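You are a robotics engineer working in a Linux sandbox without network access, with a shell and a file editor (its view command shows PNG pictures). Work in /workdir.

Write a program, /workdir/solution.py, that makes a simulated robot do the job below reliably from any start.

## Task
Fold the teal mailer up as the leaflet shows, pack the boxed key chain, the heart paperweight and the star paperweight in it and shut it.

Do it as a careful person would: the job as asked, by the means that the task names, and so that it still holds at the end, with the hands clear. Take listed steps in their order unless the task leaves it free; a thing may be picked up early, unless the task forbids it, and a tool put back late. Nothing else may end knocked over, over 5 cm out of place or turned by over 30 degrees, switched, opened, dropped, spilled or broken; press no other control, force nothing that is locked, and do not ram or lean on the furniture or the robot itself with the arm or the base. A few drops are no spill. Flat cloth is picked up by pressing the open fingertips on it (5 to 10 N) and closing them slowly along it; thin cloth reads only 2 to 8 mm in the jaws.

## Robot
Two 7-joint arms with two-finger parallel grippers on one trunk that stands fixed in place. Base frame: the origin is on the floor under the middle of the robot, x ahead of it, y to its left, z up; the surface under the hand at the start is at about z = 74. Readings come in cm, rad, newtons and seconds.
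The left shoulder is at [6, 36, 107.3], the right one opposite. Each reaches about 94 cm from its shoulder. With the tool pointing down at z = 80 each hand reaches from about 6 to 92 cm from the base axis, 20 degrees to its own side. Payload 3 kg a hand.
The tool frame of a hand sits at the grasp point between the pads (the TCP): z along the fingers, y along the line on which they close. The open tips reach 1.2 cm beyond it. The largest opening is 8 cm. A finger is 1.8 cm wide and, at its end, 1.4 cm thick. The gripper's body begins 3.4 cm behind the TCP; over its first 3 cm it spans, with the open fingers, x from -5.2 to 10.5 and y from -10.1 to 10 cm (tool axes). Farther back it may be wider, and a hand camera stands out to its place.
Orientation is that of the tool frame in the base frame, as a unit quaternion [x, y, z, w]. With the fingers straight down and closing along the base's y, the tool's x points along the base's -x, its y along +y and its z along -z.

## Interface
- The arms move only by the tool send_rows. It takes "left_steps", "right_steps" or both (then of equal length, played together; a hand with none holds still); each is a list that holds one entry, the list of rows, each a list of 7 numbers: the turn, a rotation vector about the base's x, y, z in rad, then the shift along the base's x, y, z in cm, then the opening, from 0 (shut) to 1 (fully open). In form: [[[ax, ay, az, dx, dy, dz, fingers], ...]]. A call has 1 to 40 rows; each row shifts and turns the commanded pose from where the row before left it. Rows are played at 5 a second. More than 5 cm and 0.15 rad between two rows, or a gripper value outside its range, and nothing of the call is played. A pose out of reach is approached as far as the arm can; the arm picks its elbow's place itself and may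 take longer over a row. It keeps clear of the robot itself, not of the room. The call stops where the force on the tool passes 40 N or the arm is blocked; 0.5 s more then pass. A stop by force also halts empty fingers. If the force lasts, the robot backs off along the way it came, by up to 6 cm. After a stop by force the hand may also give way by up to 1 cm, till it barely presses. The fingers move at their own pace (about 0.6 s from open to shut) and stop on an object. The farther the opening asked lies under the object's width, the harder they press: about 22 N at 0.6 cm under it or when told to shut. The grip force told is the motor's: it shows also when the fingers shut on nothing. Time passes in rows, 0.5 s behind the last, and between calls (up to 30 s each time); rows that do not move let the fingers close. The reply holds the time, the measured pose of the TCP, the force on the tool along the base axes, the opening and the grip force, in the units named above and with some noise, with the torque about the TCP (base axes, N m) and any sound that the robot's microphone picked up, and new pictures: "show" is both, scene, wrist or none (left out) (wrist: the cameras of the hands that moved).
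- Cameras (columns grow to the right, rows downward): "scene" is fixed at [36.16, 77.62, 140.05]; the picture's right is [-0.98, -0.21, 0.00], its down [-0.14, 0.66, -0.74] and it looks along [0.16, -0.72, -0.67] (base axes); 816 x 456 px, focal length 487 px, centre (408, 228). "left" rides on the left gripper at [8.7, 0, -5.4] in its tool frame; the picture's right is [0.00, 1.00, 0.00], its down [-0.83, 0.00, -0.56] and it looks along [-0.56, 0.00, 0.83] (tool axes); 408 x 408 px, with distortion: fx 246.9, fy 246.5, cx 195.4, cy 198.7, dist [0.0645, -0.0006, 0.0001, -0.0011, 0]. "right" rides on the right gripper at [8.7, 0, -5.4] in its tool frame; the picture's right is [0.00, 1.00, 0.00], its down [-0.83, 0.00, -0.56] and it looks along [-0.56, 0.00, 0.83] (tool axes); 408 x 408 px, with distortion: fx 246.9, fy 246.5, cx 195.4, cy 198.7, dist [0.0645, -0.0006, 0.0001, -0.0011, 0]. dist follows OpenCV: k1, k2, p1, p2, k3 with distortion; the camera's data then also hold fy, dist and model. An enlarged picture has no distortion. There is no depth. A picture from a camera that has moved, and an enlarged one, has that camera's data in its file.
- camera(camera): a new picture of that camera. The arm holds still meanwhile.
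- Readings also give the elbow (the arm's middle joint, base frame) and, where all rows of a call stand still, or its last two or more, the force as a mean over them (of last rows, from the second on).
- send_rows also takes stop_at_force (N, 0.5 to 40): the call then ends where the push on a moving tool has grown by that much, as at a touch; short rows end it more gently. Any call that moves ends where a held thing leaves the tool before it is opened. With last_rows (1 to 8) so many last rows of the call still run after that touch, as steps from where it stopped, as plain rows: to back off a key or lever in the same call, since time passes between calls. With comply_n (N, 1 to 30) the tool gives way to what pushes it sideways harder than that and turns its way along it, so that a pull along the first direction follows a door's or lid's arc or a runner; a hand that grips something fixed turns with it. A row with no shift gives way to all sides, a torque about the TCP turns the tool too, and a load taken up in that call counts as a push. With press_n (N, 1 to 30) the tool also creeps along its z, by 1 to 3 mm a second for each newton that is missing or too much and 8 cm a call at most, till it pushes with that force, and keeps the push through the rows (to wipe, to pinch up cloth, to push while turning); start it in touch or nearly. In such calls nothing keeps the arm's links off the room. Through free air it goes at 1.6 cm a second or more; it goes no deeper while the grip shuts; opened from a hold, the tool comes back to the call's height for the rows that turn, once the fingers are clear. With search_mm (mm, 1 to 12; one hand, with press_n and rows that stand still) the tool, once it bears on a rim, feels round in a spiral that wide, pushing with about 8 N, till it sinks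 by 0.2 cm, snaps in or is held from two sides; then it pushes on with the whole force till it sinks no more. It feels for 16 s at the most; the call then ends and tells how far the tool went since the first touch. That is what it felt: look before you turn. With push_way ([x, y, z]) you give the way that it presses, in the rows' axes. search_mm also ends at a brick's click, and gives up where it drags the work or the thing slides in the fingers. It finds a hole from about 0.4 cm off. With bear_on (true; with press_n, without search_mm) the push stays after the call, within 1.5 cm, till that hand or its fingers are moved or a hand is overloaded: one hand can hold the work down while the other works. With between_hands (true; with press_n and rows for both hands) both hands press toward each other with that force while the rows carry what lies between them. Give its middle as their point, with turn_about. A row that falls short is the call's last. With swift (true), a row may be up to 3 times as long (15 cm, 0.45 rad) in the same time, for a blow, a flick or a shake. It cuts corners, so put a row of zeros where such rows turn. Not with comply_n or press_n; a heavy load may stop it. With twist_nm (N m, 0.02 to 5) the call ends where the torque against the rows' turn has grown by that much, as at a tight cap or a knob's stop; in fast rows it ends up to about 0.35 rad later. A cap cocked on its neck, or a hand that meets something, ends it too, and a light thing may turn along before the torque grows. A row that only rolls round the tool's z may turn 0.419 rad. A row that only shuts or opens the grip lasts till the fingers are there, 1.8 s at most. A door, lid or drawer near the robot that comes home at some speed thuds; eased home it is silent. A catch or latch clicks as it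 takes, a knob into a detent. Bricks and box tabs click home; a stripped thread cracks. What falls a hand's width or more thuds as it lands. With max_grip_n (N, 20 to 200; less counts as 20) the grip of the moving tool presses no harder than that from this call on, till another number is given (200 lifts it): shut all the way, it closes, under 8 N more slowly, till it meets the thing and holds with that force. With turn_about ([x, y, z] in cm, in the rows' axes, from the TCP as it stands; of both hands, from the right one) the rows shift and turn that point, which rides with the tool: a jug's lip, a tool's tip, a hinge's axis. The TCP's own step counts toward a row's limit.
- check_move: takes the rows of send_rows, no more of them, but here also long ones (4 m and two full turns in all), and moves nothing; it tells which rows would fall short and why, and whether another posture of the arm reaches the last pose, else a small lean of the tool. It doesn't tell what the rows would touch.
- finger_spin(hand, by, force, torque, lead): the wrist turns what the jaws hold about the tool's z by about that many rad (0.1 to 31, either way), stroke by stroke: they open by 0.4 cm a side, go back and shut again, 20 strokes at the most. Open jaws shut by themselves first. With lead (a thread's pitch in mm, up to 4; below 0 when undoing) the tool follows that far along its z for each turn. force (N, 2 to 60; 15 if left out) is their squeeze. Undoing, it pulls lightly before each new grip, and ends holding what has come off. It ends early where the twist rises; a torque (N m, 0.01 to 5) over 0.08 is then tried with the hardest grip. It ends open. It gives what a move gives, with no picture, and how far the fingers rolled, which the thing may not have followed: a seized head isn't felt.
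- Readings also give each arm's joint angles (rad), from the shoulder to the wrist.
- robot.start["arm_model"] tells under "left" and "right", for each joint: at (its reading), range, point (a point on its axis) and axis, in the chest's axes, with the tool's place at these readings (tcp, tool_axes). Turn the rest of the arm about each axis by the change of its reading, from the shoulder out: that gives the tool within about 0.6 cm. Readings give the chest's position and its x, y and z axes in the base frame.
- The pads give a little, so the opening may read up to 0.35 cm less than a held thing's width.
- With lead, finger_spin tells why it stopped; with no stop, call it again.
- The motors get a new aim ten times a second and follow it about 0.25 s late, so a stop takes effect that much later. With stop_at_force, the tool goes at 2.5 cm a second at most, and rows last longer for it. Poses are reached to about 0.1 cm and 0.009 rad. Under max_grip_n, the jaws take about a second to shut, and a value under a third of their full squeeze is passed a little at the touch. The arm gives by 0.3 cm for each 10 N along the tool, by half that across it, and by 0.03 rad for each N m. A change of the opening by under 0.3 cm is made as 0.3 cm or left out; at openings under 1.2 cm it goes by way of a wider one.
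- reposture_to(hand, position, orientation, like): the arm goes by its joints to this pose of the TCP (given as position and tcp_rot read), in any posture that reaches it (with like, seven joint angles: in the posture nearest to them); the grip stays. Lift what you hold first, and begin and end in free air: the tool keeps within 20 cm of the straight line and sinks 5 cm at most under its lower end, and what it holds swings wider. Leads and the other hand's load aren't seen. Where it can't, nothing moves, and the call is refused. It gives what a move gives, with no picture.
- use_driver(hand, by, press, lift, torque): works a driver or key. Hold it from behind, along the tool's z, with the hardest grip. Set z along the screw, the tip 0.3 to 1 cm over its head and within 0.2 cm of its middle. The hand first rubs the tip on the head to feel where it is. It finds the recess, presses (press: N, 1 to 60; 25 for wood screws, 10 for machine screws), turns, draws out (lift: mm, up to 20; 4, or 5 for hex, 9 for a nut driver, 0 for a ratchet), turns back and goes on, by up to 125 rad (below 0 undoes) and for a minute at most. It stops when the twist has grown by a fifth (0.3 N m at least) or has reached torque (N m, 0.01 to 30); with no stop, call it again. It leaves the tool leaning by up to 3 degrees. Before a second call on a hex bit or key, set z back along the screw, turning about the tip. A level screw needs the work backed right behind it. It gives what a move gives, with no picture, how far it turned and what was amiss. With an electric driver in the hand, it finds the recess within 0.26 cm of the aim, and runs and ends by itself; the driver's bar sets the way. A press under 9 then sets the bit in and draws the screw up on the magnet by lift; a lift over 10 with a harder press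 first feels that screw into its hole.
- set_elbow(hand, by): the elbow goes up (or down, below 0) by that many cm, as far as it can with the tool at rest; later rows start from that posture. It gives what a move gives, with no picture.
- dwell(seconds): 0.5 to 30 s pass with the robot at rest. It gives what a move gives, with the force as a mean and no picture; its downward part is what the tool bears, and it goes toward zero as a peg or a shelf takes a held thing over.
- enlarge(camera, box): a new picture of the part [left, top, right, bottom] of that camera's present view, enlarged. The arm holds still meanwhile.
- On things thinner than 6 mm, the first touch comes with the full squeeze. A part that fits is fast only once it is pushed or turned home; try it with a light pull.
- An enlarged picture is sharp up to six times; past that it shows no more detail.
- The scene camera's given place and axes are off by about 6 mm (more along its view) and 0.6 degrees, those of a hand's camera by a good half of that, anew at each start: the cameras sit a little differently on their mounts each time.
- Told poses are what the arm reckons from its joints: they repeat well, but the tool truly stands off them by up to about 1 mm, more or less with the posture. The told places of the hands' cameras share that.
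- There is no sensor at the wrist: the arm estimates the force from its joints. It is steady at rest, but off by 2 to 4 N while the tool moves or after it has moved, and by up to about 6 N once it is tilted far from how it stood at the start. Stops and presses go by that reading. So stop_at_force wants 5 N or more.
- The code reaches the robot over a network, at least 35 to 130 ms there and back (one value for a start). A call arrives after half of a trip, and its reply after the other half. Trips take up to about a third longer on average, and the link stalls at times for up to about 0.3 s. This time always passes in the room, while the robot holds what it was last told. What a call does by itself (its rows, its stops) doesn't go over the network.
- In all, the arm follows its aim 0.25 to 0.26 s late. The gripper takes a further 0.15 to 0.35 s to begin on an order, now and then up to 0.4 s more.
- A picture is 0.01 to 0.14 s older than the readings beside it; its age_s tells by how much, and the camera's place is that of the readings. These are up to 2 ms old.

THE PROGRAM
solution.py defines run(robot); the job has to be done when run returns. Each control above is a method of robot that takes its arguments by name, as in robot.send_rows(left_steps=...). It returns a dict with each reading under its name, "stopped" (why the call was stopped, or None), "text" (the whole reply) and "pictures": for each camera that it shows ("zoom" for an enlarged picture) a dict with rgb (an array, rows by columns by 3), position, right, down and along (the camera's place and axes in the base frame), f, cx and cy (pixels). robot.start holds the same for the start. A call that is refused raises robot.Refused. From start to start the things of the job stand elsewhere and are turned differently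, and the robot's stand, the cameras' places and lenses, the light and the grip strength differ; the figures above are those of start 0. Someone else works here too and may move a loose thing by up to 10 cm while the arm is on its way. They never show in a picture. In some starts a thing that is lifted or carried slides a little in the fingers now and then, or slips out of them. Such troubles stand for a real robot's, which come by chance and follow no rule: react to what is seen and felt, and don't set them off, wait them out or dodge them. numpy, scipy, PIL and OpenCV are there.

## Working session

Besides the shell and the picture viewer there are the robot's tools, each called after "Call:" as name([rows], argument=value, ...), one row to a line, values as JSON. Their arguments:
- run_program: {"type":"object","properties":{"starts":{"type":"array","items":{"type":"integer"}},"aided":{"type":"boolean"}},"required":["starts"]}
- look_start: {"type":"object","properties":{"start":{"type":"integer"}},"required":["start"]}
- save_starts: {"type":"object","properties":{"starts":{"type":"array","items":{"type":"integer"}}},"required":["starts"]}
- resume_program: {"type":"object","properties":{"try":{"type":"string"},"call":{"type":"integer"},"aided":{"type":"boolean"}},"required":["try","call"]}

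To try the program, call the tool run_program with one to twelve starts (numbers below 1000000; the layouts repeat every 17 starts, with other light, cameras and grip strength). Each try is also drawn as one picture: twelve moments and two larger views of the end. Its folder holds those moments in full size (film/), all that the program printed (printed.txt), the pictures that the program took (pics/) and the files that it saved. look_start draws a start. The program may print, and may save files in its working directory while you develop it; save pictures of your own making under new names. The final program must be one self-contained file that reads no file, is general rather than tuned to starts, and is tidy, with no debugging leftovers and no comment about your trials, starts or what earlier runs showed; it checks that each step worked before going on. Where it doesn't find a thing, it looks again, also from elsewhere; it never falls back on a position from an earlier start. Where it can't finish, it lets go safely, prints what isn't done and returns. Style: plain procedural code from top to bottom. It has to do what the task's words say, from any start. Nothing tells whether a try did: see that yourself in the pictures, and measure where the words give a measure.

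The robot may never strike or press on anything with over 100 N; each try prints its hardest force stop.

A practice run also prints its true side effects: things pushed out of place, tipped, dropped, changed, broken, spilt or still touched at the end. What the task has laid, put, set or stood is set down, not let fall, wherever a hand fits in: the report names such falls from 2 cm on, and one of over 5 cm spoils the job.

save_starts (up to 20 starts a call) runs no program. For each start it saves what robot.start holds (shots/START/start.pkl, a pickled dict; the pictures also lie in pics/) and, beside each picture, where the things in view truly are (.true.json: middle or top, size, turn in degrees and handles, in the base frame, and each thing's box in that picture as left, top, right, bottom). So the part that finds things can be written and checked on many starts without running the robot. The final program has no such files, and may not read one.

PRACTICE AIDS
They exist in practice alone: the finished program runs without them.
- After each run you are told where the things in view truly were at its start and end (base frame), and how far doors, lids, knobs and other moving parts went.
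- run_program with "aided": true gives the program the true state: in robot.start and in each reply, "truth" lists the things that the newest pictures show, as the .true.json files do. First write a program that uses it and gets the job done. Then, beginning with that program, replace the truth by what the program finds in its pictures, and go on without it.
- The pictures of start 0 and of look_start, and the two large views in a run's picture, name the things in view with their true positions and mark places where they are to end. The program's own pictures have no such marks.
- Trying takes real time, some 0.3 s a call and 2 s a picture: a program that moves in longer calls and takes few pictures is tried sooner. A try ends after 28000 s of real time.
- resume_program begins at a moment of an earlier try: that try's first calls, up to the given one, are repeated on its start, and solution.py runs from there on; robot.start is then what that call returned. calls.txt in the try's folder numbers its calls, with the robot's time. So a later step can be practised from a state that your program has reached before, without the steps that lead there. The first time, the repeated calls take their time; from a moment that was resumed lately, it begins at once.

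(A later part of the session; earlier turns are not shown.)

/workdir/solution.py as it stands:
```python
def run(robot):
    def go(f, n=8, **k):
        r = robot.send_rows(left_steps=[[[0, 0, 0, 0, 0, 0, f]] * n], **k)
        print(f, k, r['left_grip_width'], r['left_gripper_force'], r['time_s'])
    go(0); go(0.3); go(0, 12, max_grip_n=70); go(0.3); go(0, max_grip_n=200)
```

```bash
cd /workdir/dev; ls; cat v2/build.sh; wc -l v2/*.py; cat v2/a_core.py v2/g_run.py v2/z_dev.py
```

```text
core.py
dbg.py
e1.py
e10.py
e11.py
e12.py
e13.py
e14.py
e15.py
e16.py
e17.py
e2.py
e3.py
e4.py
e5.py
e6.py
e7.py
e8.py
e9.py
ed.py
fold.py
k1.py
k2.py
k3.py
layouts.py
lg.sh
lib.py
lid.py
m1.py
m2.py
m3.py
m4.py
m5.py
m6.py
mk.sh
o2.py
ortho.py
rs.sh
sh.sh
sheet.py
sides.py
sim.py
t1.py
t2.py
t3.py
t4.py
t5.py
t6.py
t7.py
t8.py
t9.py
tb.py
ts.py
tv.py
v2
vo.py
vs.py
vt.py
cd /workdir/dev/v2; cat [a-g]_*.py z_dev.py > /workdir/solution.py; [ -n "$1" ] && echo "$1" >> /workdir/solution.py; python -m py_compile /workdir/solution.py
  188 v2/a_core.py
  171 v2/b_see.py
  188 v2/c_look.py
  205 v2/d_walls.py
  122 v2/e_sides.py
  128 v2/f_lid.py
   16 v2/g_run.py
   66 v2/z_dev.py
 1084 total
"""Fold the teal mailer, pack the three things in it and shut it.

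Lengths are in cm and angles in degrees. Places are given in the mailer's frame: the origin is on the table under the
middle of its base, X runs along its length, Y toward the lid and Z up. A side is -1 (left) or 1 (right), for the hands
as well as for the mailer's parts; an end is -1 (front) or 1 (back).
"""
import re
from types import SimpleNamespace

import cv2
import numpy as np
from scipy.ndimage import map_coordinates
from scipy.optimize import least_squares
from scipy.spatial.transform import Rotation

LEFT, RIGHT = -1, 1
FRONT, BACK = -1, 1
HAND = {LEFT: 'left', RIGHT: 'right'}
X, Y, Z = np.eye(3)
TABLE = 74.0
RIGHT_SHOULDER = np.array([6, -36, 107.3])
HALF = 0.145  # half the card's thickness
WORK_PLACE, WORK_YAW = np.array([48.0, 10.0, TABLE]), -90.0  # where both hands reach all round the mailer

job = SimpleNamespace()


class Failed(Exception):
    """A step did not work."""


class Stopped(Failed):
    """A move was stopped by a force."""


# ---------------------------------------------------------------- geometry

def vec(*parts):
    return np.array(parts, float)


def unit(v):
    return v / np.linalg.norm(v)


def sin(degrees):
    return np.sin(np.radians(degrees))


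def cos(degrees):
    return np.cos(np.radians(degrees))


def wrap(degrees, period=360):
    return (degrees + period / 2) % period - period / 2


def turn(axis, degrees):
    return cv2.Rodrigues(unit(axis) * np.radians(degrees))[0]


def tool(along, camera):
    """Tool axes with the fingers pointing along one way and the camera on the given side."""
    z = unit(along)
    x = unit(camera - z * (z @ camera))
    return np.column_stack([x, np.cross(z, x), z])


def between(keys, count):
    """Evenly spaced values from key to key, without the first key."""
    keys = np.array(keys, float)
    return [a + (b - a) * k / count for a, b in zip(keys, keys[1:]) for k in range(1, count + 1)]


# ---------------------------------------------------------------- motion

def note(reply):
    job.reading.update(reply)
    job.heard += reply['text'].count('click')
    watch(reply)  # dev
    return reply


def measured(side):
    name = HAND[side]
    return vec(*job.reading[name + '_position']), Rotation.from_quat(job.reading[name + '_tcp_rot']).as_matrix()


def width(side):
    return job.reading[HAND[side] + '_grip_width']


def aim_of(side):
    """The commanded pose of a hand in the mailer's frame."""
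    place, axes, _ = job.aim[side]
    frame = turn(Z, job.yaw)
    return frame.T @ (place - job.origin), frame.T @ axes


def base_step(side, place=None, axes=None, opening=None, pace=4.0, rows=1):
    """A way of one leg, given in the base frame; pace is in cm a row, and what is left out stays as it is."""
    return [{side: (place, axes, opening, pace, rows)}]


def step(side, place=None, axes=None, opening=None, pace=4.0, rows=1):
    """A way of one leg, given in the mailer's frame."""
    frame = turn(Z, job.yaw)
    return base_step(side, None if place is None else job.origin + frame @ place,
                     None if axes is None else frame @ axes, opening, pace, rows)


def through(leg, keys, count):
    """The way that a function of some values gives while they go from key to key."""
    return sum((leg(*values) for values in between(keys, count)), [])


def both(first, second):
    """Two ways played at the same time, leg by leg."""
    count = max(len(first), len(second))
    return [{**a, **b} for a, b in zip(first + [{}] * count, second + [{}] * count)][:count]


def change_of(old, new):
    return np.concatenate([Rotation.from_matrix(new[1] @ old[1].T).as_rotvec(), new[0] - old[0]])


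def aims_of(legs):
    """The aims of both hands (place, axes and opening) after each row of a way."""
    aims = [job.aim]
    for leg in legs:
        old, change, opening, count = aims[-1], {}, {}, 1
        for side in HAND:
            *new, pace, least = leg.get(side, (None, None, None, 1, 1))
            new = [a if b is None else b for a, b in zip(old[side], new)]
            change[side], opening[side] = change_of(old[side], new), new[2]
            count = max(count, least, int(np.ceil(max(np.linalg.norm(change[side][:3]) / 0.145, np.linalg.norm(change[side][3:]) / pace))))
        aims += [{side: (old[side][0] + change[side][3:] * part, cv2.Rodrigues(change[side][:3] * part)[0] @ old[side][1], opening[side])
                  for side in HAND} for part in np.arange(1, count + 1) / count]
    return aims[1:]


def move(legs, **options):
    """Play a way; it fails where a force stops it or a hand falls short. Card that snaps out of a pinch does not end it."""
    sides, aims = {side for leg in legs for side in leg}, aims_of(legs)
    while aims:
        call = [job.aim] + aims[:int(np.ceil(len(aims) / np.ceil(len(aims) / 40)))]
        steps = {HAND[side] + '_steps': [[[*map(float, change_of(old[side], new[side])), float(np.clip(new[side][2] / 8, 0, 1))]
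                                          for old, new in zip(call, call[1:])]] for side in sides}
        stop = note(job.robot.send_rows(**steps, **options))['stopped']
        done = int(re.search(r'row (\d+)|$', stop or '').group(1) or len(call) - 1)
        job.aim = {side: (*measured(side), call[done][side][2]) for side in HAND} if stop else call[-1]
        if stop and 'left the tool' not in stop:
            raise Stopped(stop.split('(the')[0])
        if stop:
            return move([{side: (*aim[side], 4.0, 1) for side in HAND} for aim in aims[done - 1:]], **options)
        aims = aims[done:]
    for side in sides:
        if np.linalg.norm(measured(side)[0] - job.aim[side][0]) > 1.7:
            job.aim = {**job.aim, side: (*measured(side), job.aim[side][2])}
            raise Failed('the %s hand fell short of its aim' % HAND[side])


def need(condition, complaint):
    if not condition:
        raise Failed(complaint)


def back_off(side):
    """Let go, and draw the hand back along its fingers and up."""
    place, axes = measured(side)
    clear = place - axes[:, 2] * 5
    move(base_step(side, place + Z * 0.2, axes, min(8, width(side) + 2), rows=3))
    move(base_step(side, clear, pace=1.5) + base_step(side, clear + Z * max(0, TABLE + 17 - clear[2])))


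def retry(action, *arguments, hands, tries=3):
    """Do a step. Where it fails, the hands that work back off, the other one takes up its hold again and the step starts anew."""
    for _ in range(tries - 1):
        holds = {side: job.aim[side] for side in HAND if side not in hands}
        try:
            return action(*arguments)
        except Failed as failure:
            print('trying again, as', failure); tell('RETRY')
            for side in hands:
                back_off(side)
            for side, aim in holds.items():
                move(base_step(side, *aim, pace=0.5))
    return action(*arguments)


def begin(robot):
    job.robot, job.reading, job.heard, job.things = robot, dict(robot.start), 0, {}
    job.aim = {side: (*measured(side), width(side)) for side in HAND}
    job.origin, job.yaw, job.angle = WORK_PLACE, WORK_YAW, dict.fromkeys(PANELS, 0.0)
    job.camera_error = {side: np.zeros(6) for side in HAND}


def run(robot):
    begin(robot)
    try:
        for stage in (survey, clear_table, raise_walls, fold_sides, fold_flaps, pack_all, shut)[:STAGES]:
            stage()
    except Failed as failure:
        print('not done:', failure); tell('FAILED')


import pickle
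STAGES = 9
SHORT = {'front wall': 'F', 'back wall': 'B', 'lid': 'lid', 'tuck flap': 'tuck', 'front ear': 'fe', 'back ear': 'be', 'lid wing': 'w', 'outer wall': 'o', 'wall top': 't', 'inner wall': 'i'}
LONG = {'front': 'front wall', 'back': 'back wall', 'lid': 'lid', 'tuck': 'tuck flap', 'front ear': 'front ear', 'back ear': 'back ear', 'wing': 'lid wing', 'outer': 'outer wall', 'top': 'wall top', 'inner': 'inner wall'}
dev = SimpleNamespace(calls=0, truth={}, fresh={}, told={}, views=0)
is_sim = lambda: type(job.robot).__module__ == 'sim'
long_name = lambda n: LONG[n] if isinstance(n, str) else HAND[n[1]] + ' ' + LONG[n[0]]
short_name = lambda n: SHORT.get(n) or n[0] + SHORT[n.split(' ', 1)[1]]


def print(*a, **k):
    import builtins
    if is_sim() or type(job.robot).__name__ == 'Fake': return builtins.print(*a, **k)
    if str(a[0]).startswith(('not done', 'trying')): builtins.print('#%d' % dev.calls, *a)
    with open('log.txt', 'a') as f: builtins.print(*a, file=f)


def watch(reply):
    dev.calls += 1
    text = ' / '.join(l[:200] for l in reply.get('text', '').split('\n') if l and 'joints allow' not in l and not l.startswith(('left_', 'right_', 'time_s', 'chest', 'taken', 'truth', 'stops so far')))
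    if text: print('   ', text)
    if reply.get('pictures') or is_sim():
        dev.fresh = {t['name'].replace('teal mailer ', ''): t for t in reply.get('truth') or []}
        dev.truth.update(dev.fresh)


def keep_view(view, picture):
    if is_sim(): return
    dev.views += 1
    state = {k: v for k, v in vars(job).items() if k not in ('robot', 'reading')}
    reading = {k: v for k, v in job.reading.items() if k not in ('pictures', 'arm_model', 'text', 'truth')}
    picture = dict(picture, rgb=cv2.imencode('.png', picture['rgb'])[1])
    pickle.dump((view.side, picture, reading, state, dev.fresh, dev.calls), open('view%02d.pkl' % dev.views, 'wb'))


def offset():
    m = dev.truth.get('teal mailer')
    if not m: return ''
    d = turn(Z, -job.yaw) @ (vec(*m['centre']) - job.origin)
    return 'd %.1f,%.1f,%.1f %.0f/%d' % (*d, wrap(m['yaw'] - job.yaw), m.get('tilt', 0))


def seen(quality, creases):
    true = lambda n: '%.0f' % dev.fresh[long_name(n)]['now'] if long_name(n) in dev.fresh else '?'
    print('  v%d q%.2f' % (dev.views, quality), offset() if 'teal mailer' in dev.fresh else 'at %.1f,%.1f %.1f' % (*job.origin[:2], job.yaw), ' '.join('%s%.0f/%s' % (short_name(long_name(n)), job.angle[n], true(n)) for n in creases))


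def things_seen(found):
    def err(n, p, yaw):
        t = dev.fresh.get(n)
        return '%.1f,%.1f %.0f' % (*p[:2], yaw) if not t else 'e%.1f,%.1f %.0f' % (*(p[:2] - t['centre'][:2]), wrap(yaw - t['yaw'] - 90 * (n[0] == 'b'), THINGS[n][1]))
    print('  v%d' % dev.views, '; '.join('%s %.2f %s' % (n[:3], q, err(n, p, yaw)) for n, (q, p, yaw) in found.items()))


def tell(tag, picture=1, **view):
    if picture and not is_sim() and 'truth' in job.robot.start:
        note(job.robot.camera(camera='scene'))
    now = {short_name(n): t['now'] for n, t in dev.truth.items() if 'now' in t}
    ch = {n: a for n, a in now.items() if abs(a - dev.told.get(n, 0)) > 1.5}
    dev.told.update(ch)
    F = ' '.join('%s %s w%.2f' % (HAND[s][0].upper(), ','.join('%.0f' % f for f in turn(Z, -job.yaw) @ job.reading[HAND[s] + '_ft_force']), width(s)) for s in HAND)
    print('#%d' % dev.calls, '%3.0f %s: %s |' % (job.reading['time_s'], tag, offset()), ' '.join('%s%.0f' % x for x in ch.items()), '|', F, job.robot.report() if is_sim() else '')
    if is_sim() and getattr(job.robot, 'film', False):
        job.robot.snap(tag, **{**job.robot.view, **view})
```

```bash
cd /workdir/dev; cat v2/f_lid.py; cat v2/e_sides.py
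```

```text
# ---------------------------------------------------------------- the lid

def fold_wing(side):
    """Break the wing's crease with a pinch, then squeeze the wing almost flat on the lid, so that it stays square."""
    origin, axes = lid_frame(88, job.angle['lid'] + job.angle['back'] - 84)
    start = job.angle['wing', side]

    def pinch(angle, away=0, opening=None):
        out = axes @ vec(side * cos(angle), 0, sin(angle))
        back = out * cos(30) + axes[:, 1] * sin(30)
        return step(side, origin + axes @ vec(side * 8.68, 7.2, 0) + out * 5.7 + back * away, tool(-back, -axes[:, 1]), opening, pace=2.5)

    def straddle(x, height, opening, pace=1.2):
        back = side * X * cos(12) + axes[:, 1] * sin(12)
        return step(side, origin + axes @ vec(side * x, 7.4, height - opening / 2) + back * 1.2, tool(-back, -axes[:, 1]), opening, pace)

    start = max(start, 8)
    move(hover(side) + pinch(start + 35, 7.3, 6) + pinch(start, 5.3) + pinch(start) + pinch(start, opening=0) + step(side, rows=4)); tell('wing pinched')
    need(width(side) > 0.12, 'the wing is not in the jaws')
    move(through(pinch, [[start], [90]], 8) + step(side, rows=6))
    move(through(pinch, [[90], [55]], 3) + pinch(55, opening=3) + step(side, rows=3) + pinch(48, 4.3))
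    move(straddle(17, 4.5, 6.5, 3) + straddle(14.5, 3.2, 6.5) + straddle(8, 3.2, 6.5))
    move(straddle(6.5, 3.2, 4, 0.5) + straddle(5.1, 2.4, 2.7, 0.6) + straddle(4.9, 1.05, 1.2, 0.3) + step(side, rows=15)); tell('wing squeezed')
    move(straddle(5.5, 3, 4, 0.5) + straddle(9.5, 3.5, 6) + straddle(15, 4.5, 6, 3) + hover(side)); tell('wing done')
    job.angle['wing', side] = 92


def on_tuck(lid, tuck, reach):
    """A point of the tuck's middle line, the way along the tuck and its outer normal."""
    origin, axes = lid_frame(88, lid)
    along, outer = (turn(X, 88 + lid + tuck) @ way for way in (Y, -Z))
    return origin + axes[:, 1] * 11.96 + along * reach, along, outer


def crease_tuck(side):
    """Pinch the tuck's edge and bend it over; the lid is left leaning back."""
    def hand(lid, tuck, opening=0, reach=5.7, shift=0, off=0):
        """Shift and off move and turn the hand toward the tuck's inner side."""
        place, along, outer = on_tuck(lid, tuck, reach)
        back = turn(X, off) @ along * cos(27) + side * X * sin(27)
        return step(side, place + side * X * 1.2 - turn(X, off) @ outer * shift, tool(-back, -side * X), opening, pace=2)

    lid = job.angle['lid'] + job.angle['back'] - 88
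    move(hover(side) + hand(lid + 22, 0, 7, 7.5, 0, -20 - lid) + hand(lid + 8, 0, 7, 7.5, 1, -6 - lid) + hand(lid, 0, 7, 5.4, 1, 2 - lid))
    move(through(hand, [(lid, 0, 7, 5.4, 2.3, 2 - lid), (-28, 0, 7, 5.5, 3.1, 12)], 4) + hand(-28, 0, off=8) + step(side, rows=4)); tell('tuck pinched')
    need(width(side) > 0.12, 'the tuck is not in the jaws')
    move(through(hand, [(-28, 8), (-48, 60), (-78, 122)], 5) + step(side, rows=12)); tell('tuck bent')
    move(through(hand, [(-78, 122), (-55, 68)], 5) + step(side, opening=3, rows=4) + hand(-52, 66, 3, 12)); tell('tuck free')
    job.angle.update({'lid': -55, 'tuck': 64})
    look(side, 'lid', 'tuck')
    need(job.angle['tuck'] > 50, 'the tuck does not stay bent')


def fold_flaps():
    fold_wing(RIGHT)
    hold_front(RIGHT, 88.5)
    release_front(LEFT)
    look(LEFT, 'lid', ('wing', LEFT), ('wing', RIGHT))
    fold_wing(LEFT)
    look(LEFT, 'lid')
    crease_tuck(LEFT)
    move(lookout(LEFT, 26))
    release_front(RIGHT)


def in_mailer(place):
    x, y, _ = turn(Z, -job.yaw) @ (place - job.origin)
    return abs(x) < 8.5 and abs(y) < 5.5


def pack(name, x, y, z):
    """Set a thing down in the box; the hand leans, as it is longer than the box."""
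    source, _ = seek(name)
    if in_mailer(source):
        return
    pick(name)
    axes = turn(Y, -np.sign(x) * 12) @ tool(-Z, -Y)
    try:
        move(step(RIGHT, vec(24, -1, 4.4), tool(-Z, -Y)))
        measure(LEFT, 'lid', 'tuck')
        need(holds(name), 'the %s has slipped from the jaws' % name)
    except Failed:
        set_down(name, source)
        find_mailer(16)
        raise
    move(step(RIGHT, vec(20, -1, 11.3)) + step(RIGHT, vec(x, y, 11.3), axes) + step(RIGHT, vec(x, y, z + 2.2), pace=2))
    lower(step(RIGHT, vec(x, y, z), pace=0.5)); tell('in')
    held = holds(name)
    move(step(RIGHT, opening=width(RIGHT) + 1.2, rows=4) + step(RIGHT, vec(x, y, 13), pace=2) + hover(RIGHT)); tell('packed')
    need(held, 'the %s has slipped from the jaws' % name)


def shut():
    """Swing the lid over from the side, straddle the corner of lid and tuck, lead the tuck in and press the lid home."""
    def hand(lid, on_lid, slant, opening, x=6.9, lean=90, pace=2.5):
        """The back finger is on the lid, on_lid cm from the corner; the jaws' line makes the angle slant with the lid."""
        place, _, outer = on_tuck(lid, 0, -on_lid)
        across, apex = (turn(X, 88 + lid + slant) @ way for way in (Y, -Z))
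        place = place + outer * HALF + across * opening / 2 + apex * 0.9 + X * x
        return step(RIGHT, place, turn(Y, lean - 90) @ tool(-X, apex), opening, pace)

    measure(LEFT, 'lid', 'tuck', ('wing', RIGHT))
    look(RIGHT, 'lid', 'tuck', ('wing', LEFT), held=False)
    move(hover(LEFT) + step(LEFT, vec(-18.5, 0, 13.6), turn(Y, -85) @ tool(-Z, X), 7))
    measure(RIGHT, 'lid', 'tuck')
    move(step(LEFT, vec(-10.5, 0, 9.2), turn(Y, -85) @ tool(-Z, X), pace=2) + step(LEFT, vec(-10.5, 0, 8.32), pace=0.2)); tell('holds')
    move(hover(RIGHT) + hand(-20, 3, 112, 0, 22, 50, 4) + hand(-75, 3, 167, 0, 16, 80, 4) + hand(-92, 3, 184, 0, 13, 82) + hand(-92, 3, 184, 0, 6.9, 82))
    move(hand(-70, 3, 162, 0) + through(hand, [(-70, 3, 162, 0), (-25, 2.5, 80, 0), (28, 1.8, 0, 0)], 4)); tell('28')
    move(hand(28, 1.8, 0, 5.1, pace=0.8) + step(RIGHT, rows=3))
    move(through(hand, [(28, 1.8, 0, 5.1), (30, 1.8, 47, 5.1), (42, 4.2, 62, 5.1)], 4)); tell('42')
    move(through(hand, [(42, 4.2, 62, 5.1), (57, 4.3, 62, 5.1), (66, 5.1, 41, 5.1)], 4)); tell('66')
    move(through(hand, [(66, 5.1, 41, 5.1), (76, 3.6, 16, 5.1), (86, 3.4, 6, 5.1)], 4))
    move(hand(92.5, 3.4, -0.5, 5.1, 6.9, 82, 0.3) + step(RIGHT, rows=25)); tell('pressed')
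    for side in (RIGHT, LEFT):
        place = aim_of(side)[0]
        move(step(side, place + Z * 3, pace=1) + step(side, place + vec(side * 9, 0, 6)) + hover(side))
    job.angle.update({'lid': 90, 'tuck': 90}); tell('shut')
    move(step(RIGHT, vec(21, 0, 15), tool(-X - Z, X), 8))
    measure(RIGHT, 'lid', 'tuck')
    need(job.angle['lid'] > 85, 'the lid does not stay shut')


def pack_all():
    for name, *place in (('boxed key chain', -3.6, 0.3, 3.5), ('heart paperweight', 2.8, -2.6, 3.5), ('star paperweight', 4.3, 2.1, 3.85)):
        retry(pack, name, *place, hands=[RIGHT], tries=5)
    move(step(RIGHT, vec(0, -1, 24), tool(-Z - 0.3 * Y, -Y), 8)); find_things(take_picture(RIGHT))  # dev


# ---------------------------------------------------------------- the ears and the side walls

def fold_front_ear(side):
    """Push the ear round with the shut fingers, far past square, so that it stays in."""
    axes = turn(Y, side * 12) @ tool(-Z, -Y)

    def behind(angle):
        out, normal = vec(side * cos(angle), sin(angle), 0), vec(side * sin(angle), -cos(angle), 0)
        return vec(side * 9.5, -6.15, 5.45) + out * 3.9 + normal * (HALF + np.abs(normal @ axes) @ (0.9, 1.5, 0))

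    def push(angle):
        return step(side, behind(angle), axes, pace=2)

    move(hover(side) + step(side, behind(-62) + vec(side * 6, -2, 5), axes, 0) + step(side, behind(-62) - Y * 1.5, pace=2))
    move(through(push, [[-62], [162]], 12) + step(side, rows=12)); tell('ear in')
    move(through(push, [[162], [85]], 4) + step(side, vec(side * 16, -1, 10))); tell('ear free')
    job.angle['front ear', side] = 90


def back_hand(side, x, y, opening, pace=1.5, z=3.8):
    """From the side, with the jaws across the back wall; y is where the front finger's pad is."""
    axes = turn(X, -2.5) @ turn(Y, side * 60) @ tool(-Z, -side * X)
    return step(side, vec(side * x, y + opening / 2 + 0.3, z), axes, opening, pace)


def hold_back(side):
    """Push the back ear round with the front finger and pinch it on the back wall, which then stands square."""
    def push(angle, opening=0, pace=1.5, x=None, z=3.8):
        y = 7.25 + (3.4 * cos(wall) - 3.8 * sin(angle)) / sin(wall)
        return back_hand(side, x or 11 + 3.8 * cos(angle), y, opening, pace, z)

    wall = job.angle['back']
    move(push(-38, 0, 4, 22, 9) + push(-38, 0, 3, 19) + push(-38) + through(push, [[-38], [65]], 7)); tell('ear 65')
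    move(push(65, 5.5) + step(side, rows=4) + push(65, 5.5, 1, 9.5)); tell('ear round')
    move(back_hand(side, 7.9, 3.6, 5.5, 1))
    move(back_hand(side, 7.9, 6, 0, 0.4) + step(side, rows=10) + back_hand(side, 7.9, 6, 0, 0.2, 3.35))
    job.angle.update({'back': 87, 'lid': -52, ('back ear', side): 172}); tell('ear squeezed')
    need(0.4 < width(side) < 0.8, 'the back wall and its ear are not in the jaws')


def release_back(side):
    move(back_hand(side, 7.9, 4, 4, 0.5) + back_hand(side, 12.5, 3, 6, 2) + back_hand(side, 19, 3, 6, 4, 8) + hover(side))
    job.angle['back ear', side] = 104


def side_hand(side, x, z, lean, offset, y=-0.5):
    """Jaws along the box's length, leaning outward; (x, z) is on the fingertips' line, offset cm outward of its middle."""
    tilt = turn(Y, side * lean)
    return vec(side * x, y, z) + tilt @ vec(-side * offset, 0, 1.2), tilt @ tool(-Z, -Y)


def raise_side(side, end):
    """The other hand, on the front or back wall, tips the box, so that a finger gets under the side's end and can swing it up."""
    other = -side
    place, axes = aim_of(other)

    def tipped(angle):
        edge, tilt = vec(0, -end * 6.3, 0), turn(X, end * angle)
        return step(other, edge + tilt @ (place + Z * 0.5 - edge), tilt @ axes, pace=1.2)

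    def under(angle, lean, y=-0.5):
        return side_hand(side, 9.82 + 14.9 * cos(angle) - 2.2 * sin(lean), HALF + 14.9 * sin(angle) - 2.2 * cos(lean), lean, 3.25, y)

    def swing(*pose):
        return step(side, *under(*pose), pace=2.5)

    ready, leaning = under(11, 30, end * 2.7)
    move(step(side, ready + vec(side * 3.5, 0, 6), leaning, 6.5))
    move(both(tipped(0) + tipped(12) + tipped(24), step(side, ready + side * X * 3, pace=2))); tell('lifted')
    move(step(side, ready + side * X * 0.4, pace=1))
    move(step(side, *under(18, 30, end * 2.7), pace=0.6) + both(swing(22, 30, end * 3), tipped(12)) + tipped(0)
         + step(other, place, pace=0.25)); tell('down')
    move(through(swing, [(22, 30, end * 3), (55, 28, -0.5), (95, 0, -0.5)], 6) + step(side, rows=8)); tell('upright')
    last = under(45, 15)[0]
    move(through(swing, [(95, 0), (45, 15)], 4) + step(side, last + Z * 4) + step(side, last + vec(side * 9, 0, 4), opening=3.3)); tell('let go')
    job.angle['outer', side] = 45


def roll_side(side):
    """Bend the inner wall over with the inner finger while the outer finger backs the outer wall; squeeze and press its tabs home."""
    def bend(x, z, lean):
        return step(side, *side_hand(side, x, z, lean, -3.05), pace=1.2)

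    def straddle(z, opening):
        return step(side, *side_hand(side, 9.97, z, 0, max(opening, 0.94) / 2), opening, pace=0.3, rows=3)

    job.heard = 0
    move(bend(21, 9.5, 15) + bend(14, 11.5, 15) + bend(9.5, 11.8, 15))
    move(bend(7.3, 11.3, 17) + bend(6.5, 9.8, 20) + bend(6.5, 7.9, 20)); tell('180')
    move(bend(5.5, 7.6, 20) + bend(5.3, 5.8, 8))
    move(bend(5.3, 3.6, 0)); tell('down')
    move(straddle(3.9, 2) + straddle(3.9, 0.5) + step(side, rows=3)); tell('w 0.5')
    if width(side) > 1.05:
        move(straddle(3.9, 0) + step(side, rows=3)); tell('w 0')
    need(width(side) < 1.15, 'the inner wall does not go down')
    move(straddle(3.9, 0.9) + straddle(2.45, 0.9)); tell('pressed')
    move(straddle(2.7, 0.9) + step(side, opening=2.5, rows=4) + step(side, vec(side * 9.5, -0.5, 12), pace=2) + hover(side)); tell('off')
    job.angle.update({(name, side): 90 for name in ('outer', 'top', 'inner', 'front ear', 'back ear')})
    look(side, ('outer', side), 'lid', ('wing', side))
    need(job.angle['outer', side] > 82, 'the side wall does not stay up')


def fold_sides():
    fold_front_ear(LEFT)
    hold_back(LEFT)
    release_front(RIGHT)
    hold_back(RIGHT)
    release_back(LEFT)
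    move(back_hand(RIGHT, 7.9, 6, 0, 0.2, 3.1))
    look(LEFT, 'lid', ('front ear', LEFT))
    move(hover(LEFT))
    raise_side(LEFT, BACK)
    roll_side(LEFT)
    move(hover(LEFT))
    hold_front(LEFT, 88.5)
    release_back(RIGHT)
    look(RIGHT, 'lid', ('front ear', RIGHT))
    fold_front_ear(RIGHT)
    raise_side(RIGHT, FRONT)
    roll_side(RIGHT)
```

```bash
cd /workdir/dev; cat v2/c_look.py; cat v2/d_walls.py
```

```text
def aside(side):
    return base_step(side, vec(42, 10 - side * 48, TABLE + 34), tool(-Z, -X), 8)


def blank_middle():
    return job.origin + turn(Z, job.yaw) @ (9 * Y)


def find_mailer(radius=30):
    """Look for the mailer from high above, and from other places if it is not seen."""
    origin = job.origin
    for x, y in ((40, 12), (46, 28), (46, -6)):
        move(base_step(LEFT, vec(x, y, TABLE + 44), tool(-Z, -X), 8))
        view, job.origin = take_picture(LEFT), origin
        if search_mailer(view, radius) > 0.3 and fit_mailer([view]) > 0.3:
            seen(1, ())  # dev
            return view
    job.origin = origin
    raise Failed('the mailer was not found')


def survey():
    """Find the flat blank and, from several views of it, how the hands' cameras sit on their mounts."""
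    move(aside(RIGHT))
    views = [find_mailer(45)]
    middle = blank_middle()
    for side, bearing, height in ((LEFT, 100, 30), (LEFT, 230, 14), (RIGHT, 180, 36), (RIGHT, 265, 26), (RIGHT, 215, 12)):
        way = vec(cos(bearing), sin(bearing), 0)
        move((aside(LEFT) if side != views[-1].side else []) + base_step(side, middle + way * 11 + Z * height, tool(-Z, way)))
        views.append(take_picture(side))
    need(fit_mailer(views, calibrate=True) > 0.85, 'the views of the blank do not agree')
    job.blank_place = vec(np.clip(middle[0] - 9, 41, WORK_PLACE[0]), *WORK_PLACE[1:])
    job.parking_x = np.clip(middle[0] - 10, 44, 50)
    tell('survey', 0)


def hover(side):
    return step(side, vec(side * 18, -3, 17), turn(Y, side * 15) @ tool(-Z, -Y))


def lookout(side, out=15):
    toward = unit(vec(-side * out, 26, 0))
    return step(side, vec(side * out, -2, 27), tool(0.27 * toward - Z, -toward), 8)


def measure(side, *creases, held=False):
    """Take a picture and fit the mailer to it. A held mailer can only have slid along the wall that is pinched."""
    origin, yaw = job.origin, job.yaw
    view = take_picture(side)
    quality = fit_mailer([view], creases)
    seen(quality, creases)  # dev
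    need(quality > 0.5, 'the mailer is not as expected')
    if held:
        shift = turn(Z, -yaw) @ (job.origin - origin)
        need(abs(shift[1]) < 1.5 and abs(job.yaw - yaw) < 6, 'the mailer has slipped in the hand that holds it')
        job.origin, job.yaw = origin + turn(Z, yaw) @ X * shift[0], yaw
    return view


def look(side, *creases, held=True, out=15):
    move(lookout(side, out))
    return measure(side, *creases, held=held)


# ---------------------------------------------------------------- the things to pack

# the outline about its middle, with the jaws along y; the turn after which that grip repeats; the width in the jaws
THINGS = {'boxed key chain': (symmetric([(4.1, -2.7), (4.1, 2.7)]), 180, 5.1),
          'heart paperweight': (symmetric([(0.1, -2.55), (1, -1.9), (2, -0.9), (2.5, 0.1), (2.55, 0.9), (2.2, 1.5), (1.2, 1.9), (0.1, 1.5)]), 180, 4.25),
          'star paperweight': ([(radius * sin(36 * k), radius * cos(36 * k)) for k, radius in enumerate([2.7, 1.6] * 5)], 36, 4.25)}
THING_HEIGHT, GRIP_HEIGHT, CELL = 1.5, 1.9, 0.2


def find_things(view):
    """The middle and turn of each thing that is wholly in a picture. The tops of all three are bluer than the wood."""
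    red, green, blue = np.moveaxis(np.log(view.rgb + 8), -1, 0)
    blueness, redness = blue - 0.77 * green - 0.23 * red, red - green
    clear = (view.seen > 0) & (view.off_edge > 1.5)
    wood = clear & (np.abs(blueness - np.percentile(blueness[clear], 25)) < 0.06)
    odd = (blueness - np.median(blueness[wood]) > 0.085) & clear
    odd, seen, redness = (from_above(view, image.astype(np.float32), THING_HEIGHT, CELL)
                          for image in (odd, view.seen, redness - np.median(redness[wood])))
    odd = cv2.morphologyEx((odd > 0.5).astype(np.uint8), cv2.MORPH_OPEN, np.ones((3, 3)))
    seen, found = cv2.erode(seen, np.ones((3, 3))), {}
    for contour in cv2.findContours(odd, cv2.RETR_EXTERNAL, cv2.CHAIN_APPROX_NONE)[0]:
        moments, rim = cv2.moments(contour), contour[:, 0]
        area = moments['m00'] * CELL ** 2
        if not 6 < area < 60 or sample(seen, rim).mean() < 0.9:
            continue
        centre = vec(moments['m10'], moments['m01']) / moments['m00']
        middle = vec(*(centre * CELL - (0, 70)), TABLE)
        if np.linalg.norm((middle - view.eye)[:2]) > 1.25 * (view.eye[2] - TABLE):
            continue
        name = list(THINGS)[0 if area > 29 else 1 if cv2.getRectSubPix(redness, (7, 7), tuple(centre)).mean() > -0.12 else 2]
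        blob = painted((71, 71), [rim - centre + 35])
        for yaw in range(0, 360, 3):
            shape = painted((71, 71), [np.array(THINGS[name][0]) @ turn(Z, yaw)[:2, :2].T / CELL + 35])
            match = (shape & blob).sum() / (shape | blob).sum()
            if match > found.get(name, (0.72,))[0]:
                found[name] = match, middle, yaw
    things_seen(found)  # dev
    return {name: pose for name, (_, *pose) in found.items()}


def over_things(place, height):
    """The right hand's camera over a place of the table."""
    return base_step(RIGHT, vec(max(place[0] - 1, 38), place[1], TABLE + height), tool(-Z - 0.3 * X, -X), 8)


def reach_down(place, yaw, opening=None, pace=4.0):
    """The right hand points down at a place. Close to the shoulder it leans, as the elbow bends no further."""
    wrist = place + Z * 21 - RIGHT_SHOULDER
    lack = np.sqrt(max(22.5 ** 2 - wrist[2] ** 2, 0)) + 8.8 - np.linalg.norm(wrist[:2])
    lean = turn(np.cross(Z, wrist), 2.8 * max(lack, 0))
    return base_step(RIGHT, place, lean @ turn(Z, yaw) @ tool(-Z, -X), opening, pace)


def seek(name):
    """Look for a thing where it was last seen, then over the rest of the table."""
    last = [(job.things[name][0], 22)] if name in job.things else []
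    for place, height in last + [(vec(44, -22), 36), (vec(50, -48), 32), (vec(62, -16), 34), (vec(40, 0), 36), (vec(58, 4), 36)]:
        move(over_things(place, height))
        found = find_things(take_picture(RIGHT))
        job.things.update(found)
        if name in found:
            return found[name]
    raise Failed('the %s was not found' % name)


def holds(name):
    return abs(width(RIGHT) - THINGS[name][2]) < 0.5


def pick(name):
    """Go over the thing, take a last look from close by, grip it and lift it a little."""
    _, period, size = THINGS[name]
    middle, yaw = job.things[name]
    yaw = wrap(yaw, period)
    move(reach_down(middle + Z * 9, yaw, 8))
    found = find_things(take_picture(RIGHT))
    job.things.update(found)
    need(name in found and np.linalg.norm(found[name][0] - middle) < 4, 'the %s is not where it was' % name)
    middle, yaw = found[name][0], yaw + wrap(found[name][1] - yaw, period)
    move(reach_down(middle + Z * 3.6, yaw, size + 2.6, 2))
    move(reach_down(middle + Z * GRIP_HEIGHT, yaw, pace=0.5), stop_at_force=12)
    move(base_step(RIGHT, opening=size - 2, rows=5)); tell('gripped', 0)
    need(holds(name), 'the %s is not in the jaws' % name)
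    move(reach_down(middle + Z * 4.4, yaw, pace=1.5))


def lower(leg, force=10):
    """Lower a thing till it is there or bears on something."""
    try:
        move(leg, stop_at_force=force)
    except Stopped:
        tell('touched')
        pass


def set_down(name, spot):
    """Carry the thing in the right hand low over the table to a spot and set it down."""
    move(reach_down(spot + Z * 4.4, 0))
    held = holds(name); tell('carried', 0)
    lower(reach_down(spot + Z * (GRIP_HEIGHT + 0.05), 0, pace=0.5))
    move(base_step(RIGHT, opening=width(RIGHT) + 2, rows=4) + reach_down(spot + Z * 9, 0))
    need(held, 'the %s has slipped from the jaws' % name)
    job.things[name] = spot, 0


def park(name):
    """Put a thing on a free spot out of the way of the folding, unless it lies there already."""
    if seek(name)[0][1] < -33:
        return
    pick(name)
    others = [middle for other, (middle, _) in job.things.items() if other != name]
    spots = [vec(job.parking_x + x, y, TABLE) for x in (0, 10) for y in (-36, -46, -56)]
    set_down(name, next(spot for spot in spots if all(np.linalg.norm(spot - other) > 9 for other in others)))


def clear_table():
    for name in THINGS:
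        if name not in job.things:
            seek(name)
    for name in sorted(THINGS, key=lambda name: job.things[name][0][1]):
        retry(park, name, hands=[RIGHT], tries=5)
    move(aside(RIGHT)); tell('cleared', 0)


# ---------------------------------------------------------------- turning the blank

def lid_frame(wall, lid):
    """A point on the lid's crease and the lid's axes: across it, along it and its inner normal."""
    return vec(0, 6.15 + 7.29 * cos(wall), HALF + 7.29 * sin(wall)), turn(X, wall + lid)


def push_round(change, gap):
    """Push an edge of a side wall with the shut fingertips, which turns the flat blank about a point beyond its middle."""
    def pivot(side):
        return vec(-side * 11.5, 6.3, 0)

    def swung(point, side, angle):
        return pivot(side) + turn(Z, angle) @ (point - pivot(side))

    def edge(side, off=0):
        return vec(side * 19.5, -side * np.sign(change) * (7.7 + off), 1.2 + gap)

    def drawback(side):
        """How far the blank's middle ends from its place, and how far the finger strays from the table's free part."""
        middle, *finger = (job.origin + turn(Z, job.yaw) @ point - job.blank_place
                           for point in (swung(9 * Y, side, change), edge(side), swung(edge(side), side, change)))
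        return np.linalg.norm(middle - 7 * X) + sum(3 * max(0, abs(x - 10) - 18) for x, _, _ in finger)

    side = min(HAND, key=drawback)
    touch, ready = edge(side), edge(side, 1.6)
    move(step(LEFT, ready + Z * 5, opening=0) + step(LEFT, ready + Z * 1.2, pace=1.5) + step(LEFT, ready + Z * 0.5, pace=0.3))
    for place, pace in [(ready, 0.15)] + [(swung(touch, side, angle), 0.8) for angle in np.linspace(0, change, 6)]:
        sag = job.aim[LEFT][0][2] - measured(LEFT)[0][2]
        move(step(LEFT, place + Z * sag, pace=pace))
    move(step(LEFT, swung(ready, side, change) + Z * 0.5, pace=1) + step(LEFT, swung(ready, side, change) + Z * 5)); tell('pushed')


def turn_blank():
    """Turn the blank till its lid points about away from the robot. The fingertips have to pass just over the table."""
    gap = 0.16
    find_mailer()
    for _ in range(12):
        yaw, change = job.yaw, np.clip(wrap(WORK_YAW - job.yaw), -40, 40)
        if abs(change) < 22:
            return
        try:
            push_round(change, gap)
        except Stopped:
            tell('push stopped')
            back_off(LEFT)
            gap, yaw = gap + 0.05, yaw + 180
        find_mailer()
        if abs(wrap(job.yaw - yaw)) < 8:
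            gap -= 0.05
    raise Failed('the blank could not be turned')


def wing_pinch(wall, lid, wing, along=7.2, reach=6.07):
    """The pose of a pinch on the left wing, so far along the lid and out from the wing's crease."""
    origin, axes = lid_frame(wall, lid)
    out = axes @ vec(-cos(wing), 0, sin(wing))
    return origin + axes @ vec(-8.68, along, 0) + out * reach, tool(-out, -axes[:, 1])


def prise_wing():
    """Squeeze the left wing against a fingertip that stands on the lid, and tilt the hand: the crease takes a set."""
    gap, axes = 5.77, turn(Y, -1.6) @ tool(-Z, -Y)
    touch = vec(gap / 2 - 14.85, 20.6, HALF + 1.185)
    pressed = touch - Z * 0.65
    move(step(LEFT, touch + Z * 3, axes, gap + 1.4) + step(LEFT, touch + Z * 0.7, pace=1.5) + step(LEFT, touch, pace=0.25, rows=4))
    move(step(LEFT, opening=gap, rows=2))
    move(step(LEFT, pressed, pace=0.3))
    move(step(LEFT, opening=gap - 0.42, rows=2))
    pivot = pressed + turn(Y, -1.6) @ vec(width(LEFT) / 2 + 1.4, 0, -1.2)

    def tilted(angle, lift=0):
        place = pivot + turn(Y, angle) @ (pressed - pivot) + Z * (lift - 0.15 * min(1, angle / 10))
        return step(LEFT, place, turn(Y, angle) @ axes, pace=0.3 if lift else 4)

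    move(through(tilted, [[0], [35]], 12) + step(LEFT, rows=3) + tilted(35, 0.85))
    move(step(LEFT, opening=gap + 1.5, rows=3) + step(LEFT, aim_of(LEFT)[0] + Z * 4, pace=1.5))


def hook_wing():
    """Slip a finger under the raised wing and pinch it. The blank may ride up on the finger, so it is then set down."""
    angle = job.angle['wing', LEFT]
    edge = vec(-8.68 - 6.37 * cos(angle), 20.6, 6.37 * sin(angle))
    place, axes = wing_pinch(0, 0, 57)
    along, under = -axes[:, 2], vec(-sin(57), 0, -cos(57))
    depth = min(1.5, (edge[2] - 0.2 - 1.4 * cos(57)) / sin(57))
    ready = edge + along * (1.2 - depth) - under * 1.35
    move(step(LEFT, ready + vec(-3, 0, 4), axes, 3) + step(LEFT, ready - X * 1.5, pace=1.5) + step(LEFT, ready, pace=0.8, rows=3))
    move(step(LEFT, ready - under * 0.6, opening=0, rows=4) + step(LEFT, place, pace=0.7) + step(LEFT, *wing_pinch(0, 0, 86, reach=6.6), rows=5)); tell('hook')
    need(width(LEFT) > 0.12, 'the wing is not in the jaws')
    lower(step(LEFT, wing_pinch(0, 0, 86, reach=4)[0], pace=0.15), 7)
    job.reach = measured(LEFT)[0][2] - TABLE - HALF + 0.1; tell('reach %.2f' % job.reach)
    move(step(LEFT, *wing_pinch(0, 0, 65, reach=job.reach), rows=4))
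    job.angle['wing', LEFT] = 65


def drag(hand, origin):
    """The hand that pinches the mailer brings it square before the robot, turning it about the blank's middle."""
    place, axes = aim_of(hand)
    start, goal = job.origin + turn(Z, job.yaw) @ (9 * Y), origin + turn(Z, WORK_YAW) @ (9 * Y)
    change = wrap(WORK_YAW - job.yaw)

    def leg(part):
        frame = turn(Z, job.yaw + change * part)
        return base_step(hand, start + (goal - start) * part + frame @ (place - 9 * Y), frame @ axes, pace=2.5)

    move(through(leg, [[0], [1]], 4))
    job.origin, job.yaw = origin, WORK_YAW


def take_wing():
    """Get the left wing in the left hand and drag the blank to its place by it."""
    wing = 'wing', LEFT
    turn_blank()
    for _ in range(5):
        move(step(LEFT, vec(-12, 20, 17), tool(-Z, -Y), 8))
        measure(LEFT, wing)
        if job.angle[wing] > 18:
            break
        prise_wing(); tell('prise')
        job.angle[wing] = job.angle[wing] / 2 + 14
    need(job.angle[wing] > 12, 'the wing does not stay raised')
    hook_wing()
    drag(LEFT, job.blank_place); tell('drag')
    look(RIGHT, held=False)


# ---------------------------------------------------------------- the front and back wall

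def crease_front():
    """The hand on the wing lifts the blank, so that the other one can take the front wall and fold it far over."""
    def pinch(angle):
        out = vec(0, -cos(angle), sin(angle))
        return vec(-2.8, -6.15, HALF) + out * 6.5, tool(-out - X * 0.25 * (angle - 52) / 70, X)

    def press(angle, lean=0):
        edge = vec(-2.8, -6.15, HALF) + turn(X, -angle) @ vec(0, -5.5, -HALF)
        return step(RIGHT, edge + turn(X, -lean) @ vec(0, 1.5, 1.38), turn(X, -lean) @ tool(-Z - X * 0.25, X), 3, pace=1)

    place, axes = aim_of(LEFT)
    along, under = vec(0, -cos(52), sin(52)), vec(0, -sin(52), -cos(52))
    ready = vec(-2.8, -13.5, 3.6) - along - under * 1.9
    move(both(step(LEFT, place + Z * 3.4, turn(X, -5) @ axes, pace=1), step(RIGHT, ready + vec(0, -3.5, 5), pinch(52)[1], 4)))
    move(step(RIGHT, ready - Y * 3, pace=2) + step(RIGHT, ready, pace=1) + step(LEFT, place, axes, pace=1)); tell('lowered')
    move(step(RIGHT, ready - under * 0.5 + Y * 0.7, opening=0, rows=4) + step(RIGHT, *pinch(52), pace=0.7)); tell('pinched')
    need(width(RIGHT) > 0.12, 'the front wall is not in the jaws')
    move(through(lambda angle: step(RIGHT, *pinch(angle)), [[52], [122]], 8))
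    move(press(122, 32) + step(RIGHT, rows=2) + through(press, [(122, 32), (140, 0)], 5))
    for angle in (146, 152, 157, 162, 166):
        move(press(angle))
    move(step(RIGHT, rows=30)); tell('held')
    move(through(press, [[166], [88]], 8) + step(RIGHT, vec(0, -5, 12)))
    job.angle.update({'front': 90, ('front ear', LEFT): -32, ('front ear', RIGHT): -32})
    look(RIGHT, held=False)


def hold_front(side, wall, out=6.4):
    """Pinch the front wall, out cm from its middle, and press the mailer on the table."""
    place = vec(side * out, -6.15 - 6.3 * cos(wall), 6.5)
    axes = turn(X, 90 - wall) @ turn(Y, side * (16.4 + 1.5 * out)) @ tool(-Z, side * X)
    move(step(side, place + vec(side * 2, 0, 6), axes, 5) + step(side, place, pace=2) + step(side, opening=0, rows=4)
         + step(side, place - Z * 0.45, pace=0.25))
    job.angle['front'] = wall; tell('holds')
    need(0.12 < width(side) < 0.5, 'the front wall is not in the jaws')


def release_front(side):
    place = aim_of(side)[0] + Z * 0.45
    move(step(side, place, pace=0.25) + step(side, opening=3, rows=4) + step(side, place + vec(side * 1.5, 0, 6)) + hover(side))


def fold_back():
    """Raise the back wall by the wing and bend it well over, so that it stays up, while the lid stays behind.

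    A pinch bears little twist, so the lid's crease is broken by a push from behind the lid's plane, with the wing bent back.
    """
    def leg(wall, lid, wing, pull=0, twist=0):
        place, axes = wing_pinch(wall, lid, wing, along + pull, job.reach)
        return step(LEFT, place, turn(X, -twist) @ axes, pace=1.8)

    along = aim_of(LEFT)[0][1] - 13.44
    move(through(leg, [(0, 0, 65, 0, 0), (35, 0, 50, 0.2, 0), (60, 0, 25, 0.2, 0), (84, 0, 0, 0.2, 0), (76, 0, -30, 0.2, 4)], 5)); tell('76')
    move(through(leg, [(76, 0, -30, 0.2, 4), (86, -22, -30, 0, 4), (100, -45, -15, 0, 2)], 5)); tell('100')
    move(through(leg, [(100, -45, -15), (118, -75, 20), (139, -100, 32)], 5) + step(LEFT, rows=20)); tell('138')
    need(0.12 < width(LEFT) < 0.8, 'the wing has slipped in the jaws')
    move(through(leg, [(139, -100, 32), (110, -76, 50), (90, -58, 58), (78, -45, 33)], 5))
    place, axes = aim_of(LEFT)
    move(step(LEFT, opening=4, rows=3) + step(LEFT, place - axes[:, 2] * 5) + hover(LEFT)); tell('free')
    job.angle.update({'back': 62, 'lid': -47, ('wing', LEFT): 30})


def raise_walls():
    retry(take_wing, hands=[LEFT, RIGHT], tries=4)
    crease_front()
    hold_front(RIGHT, 87, -3)
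    fold_back()
    look(LEFT, 'back', 'lid', ('wing', LEFT), out=23)
    need(job.angle['back'] > 50, 'the back wall does not stay up')
    move(step(RIGHT, aim_of(RIGHT)[0] + Z * 0.45, pace=0.3))
    drag(RIGHT, WORK_PLACE)
    move(step(RIGHT, opening=3, rows=4) + step(RIGHT, aim_of(RIGHT)[0] + Z * 4))
    hold_front(RIGHT, 87)
    look(LEFT, 'back', 'lid', out=18)
```

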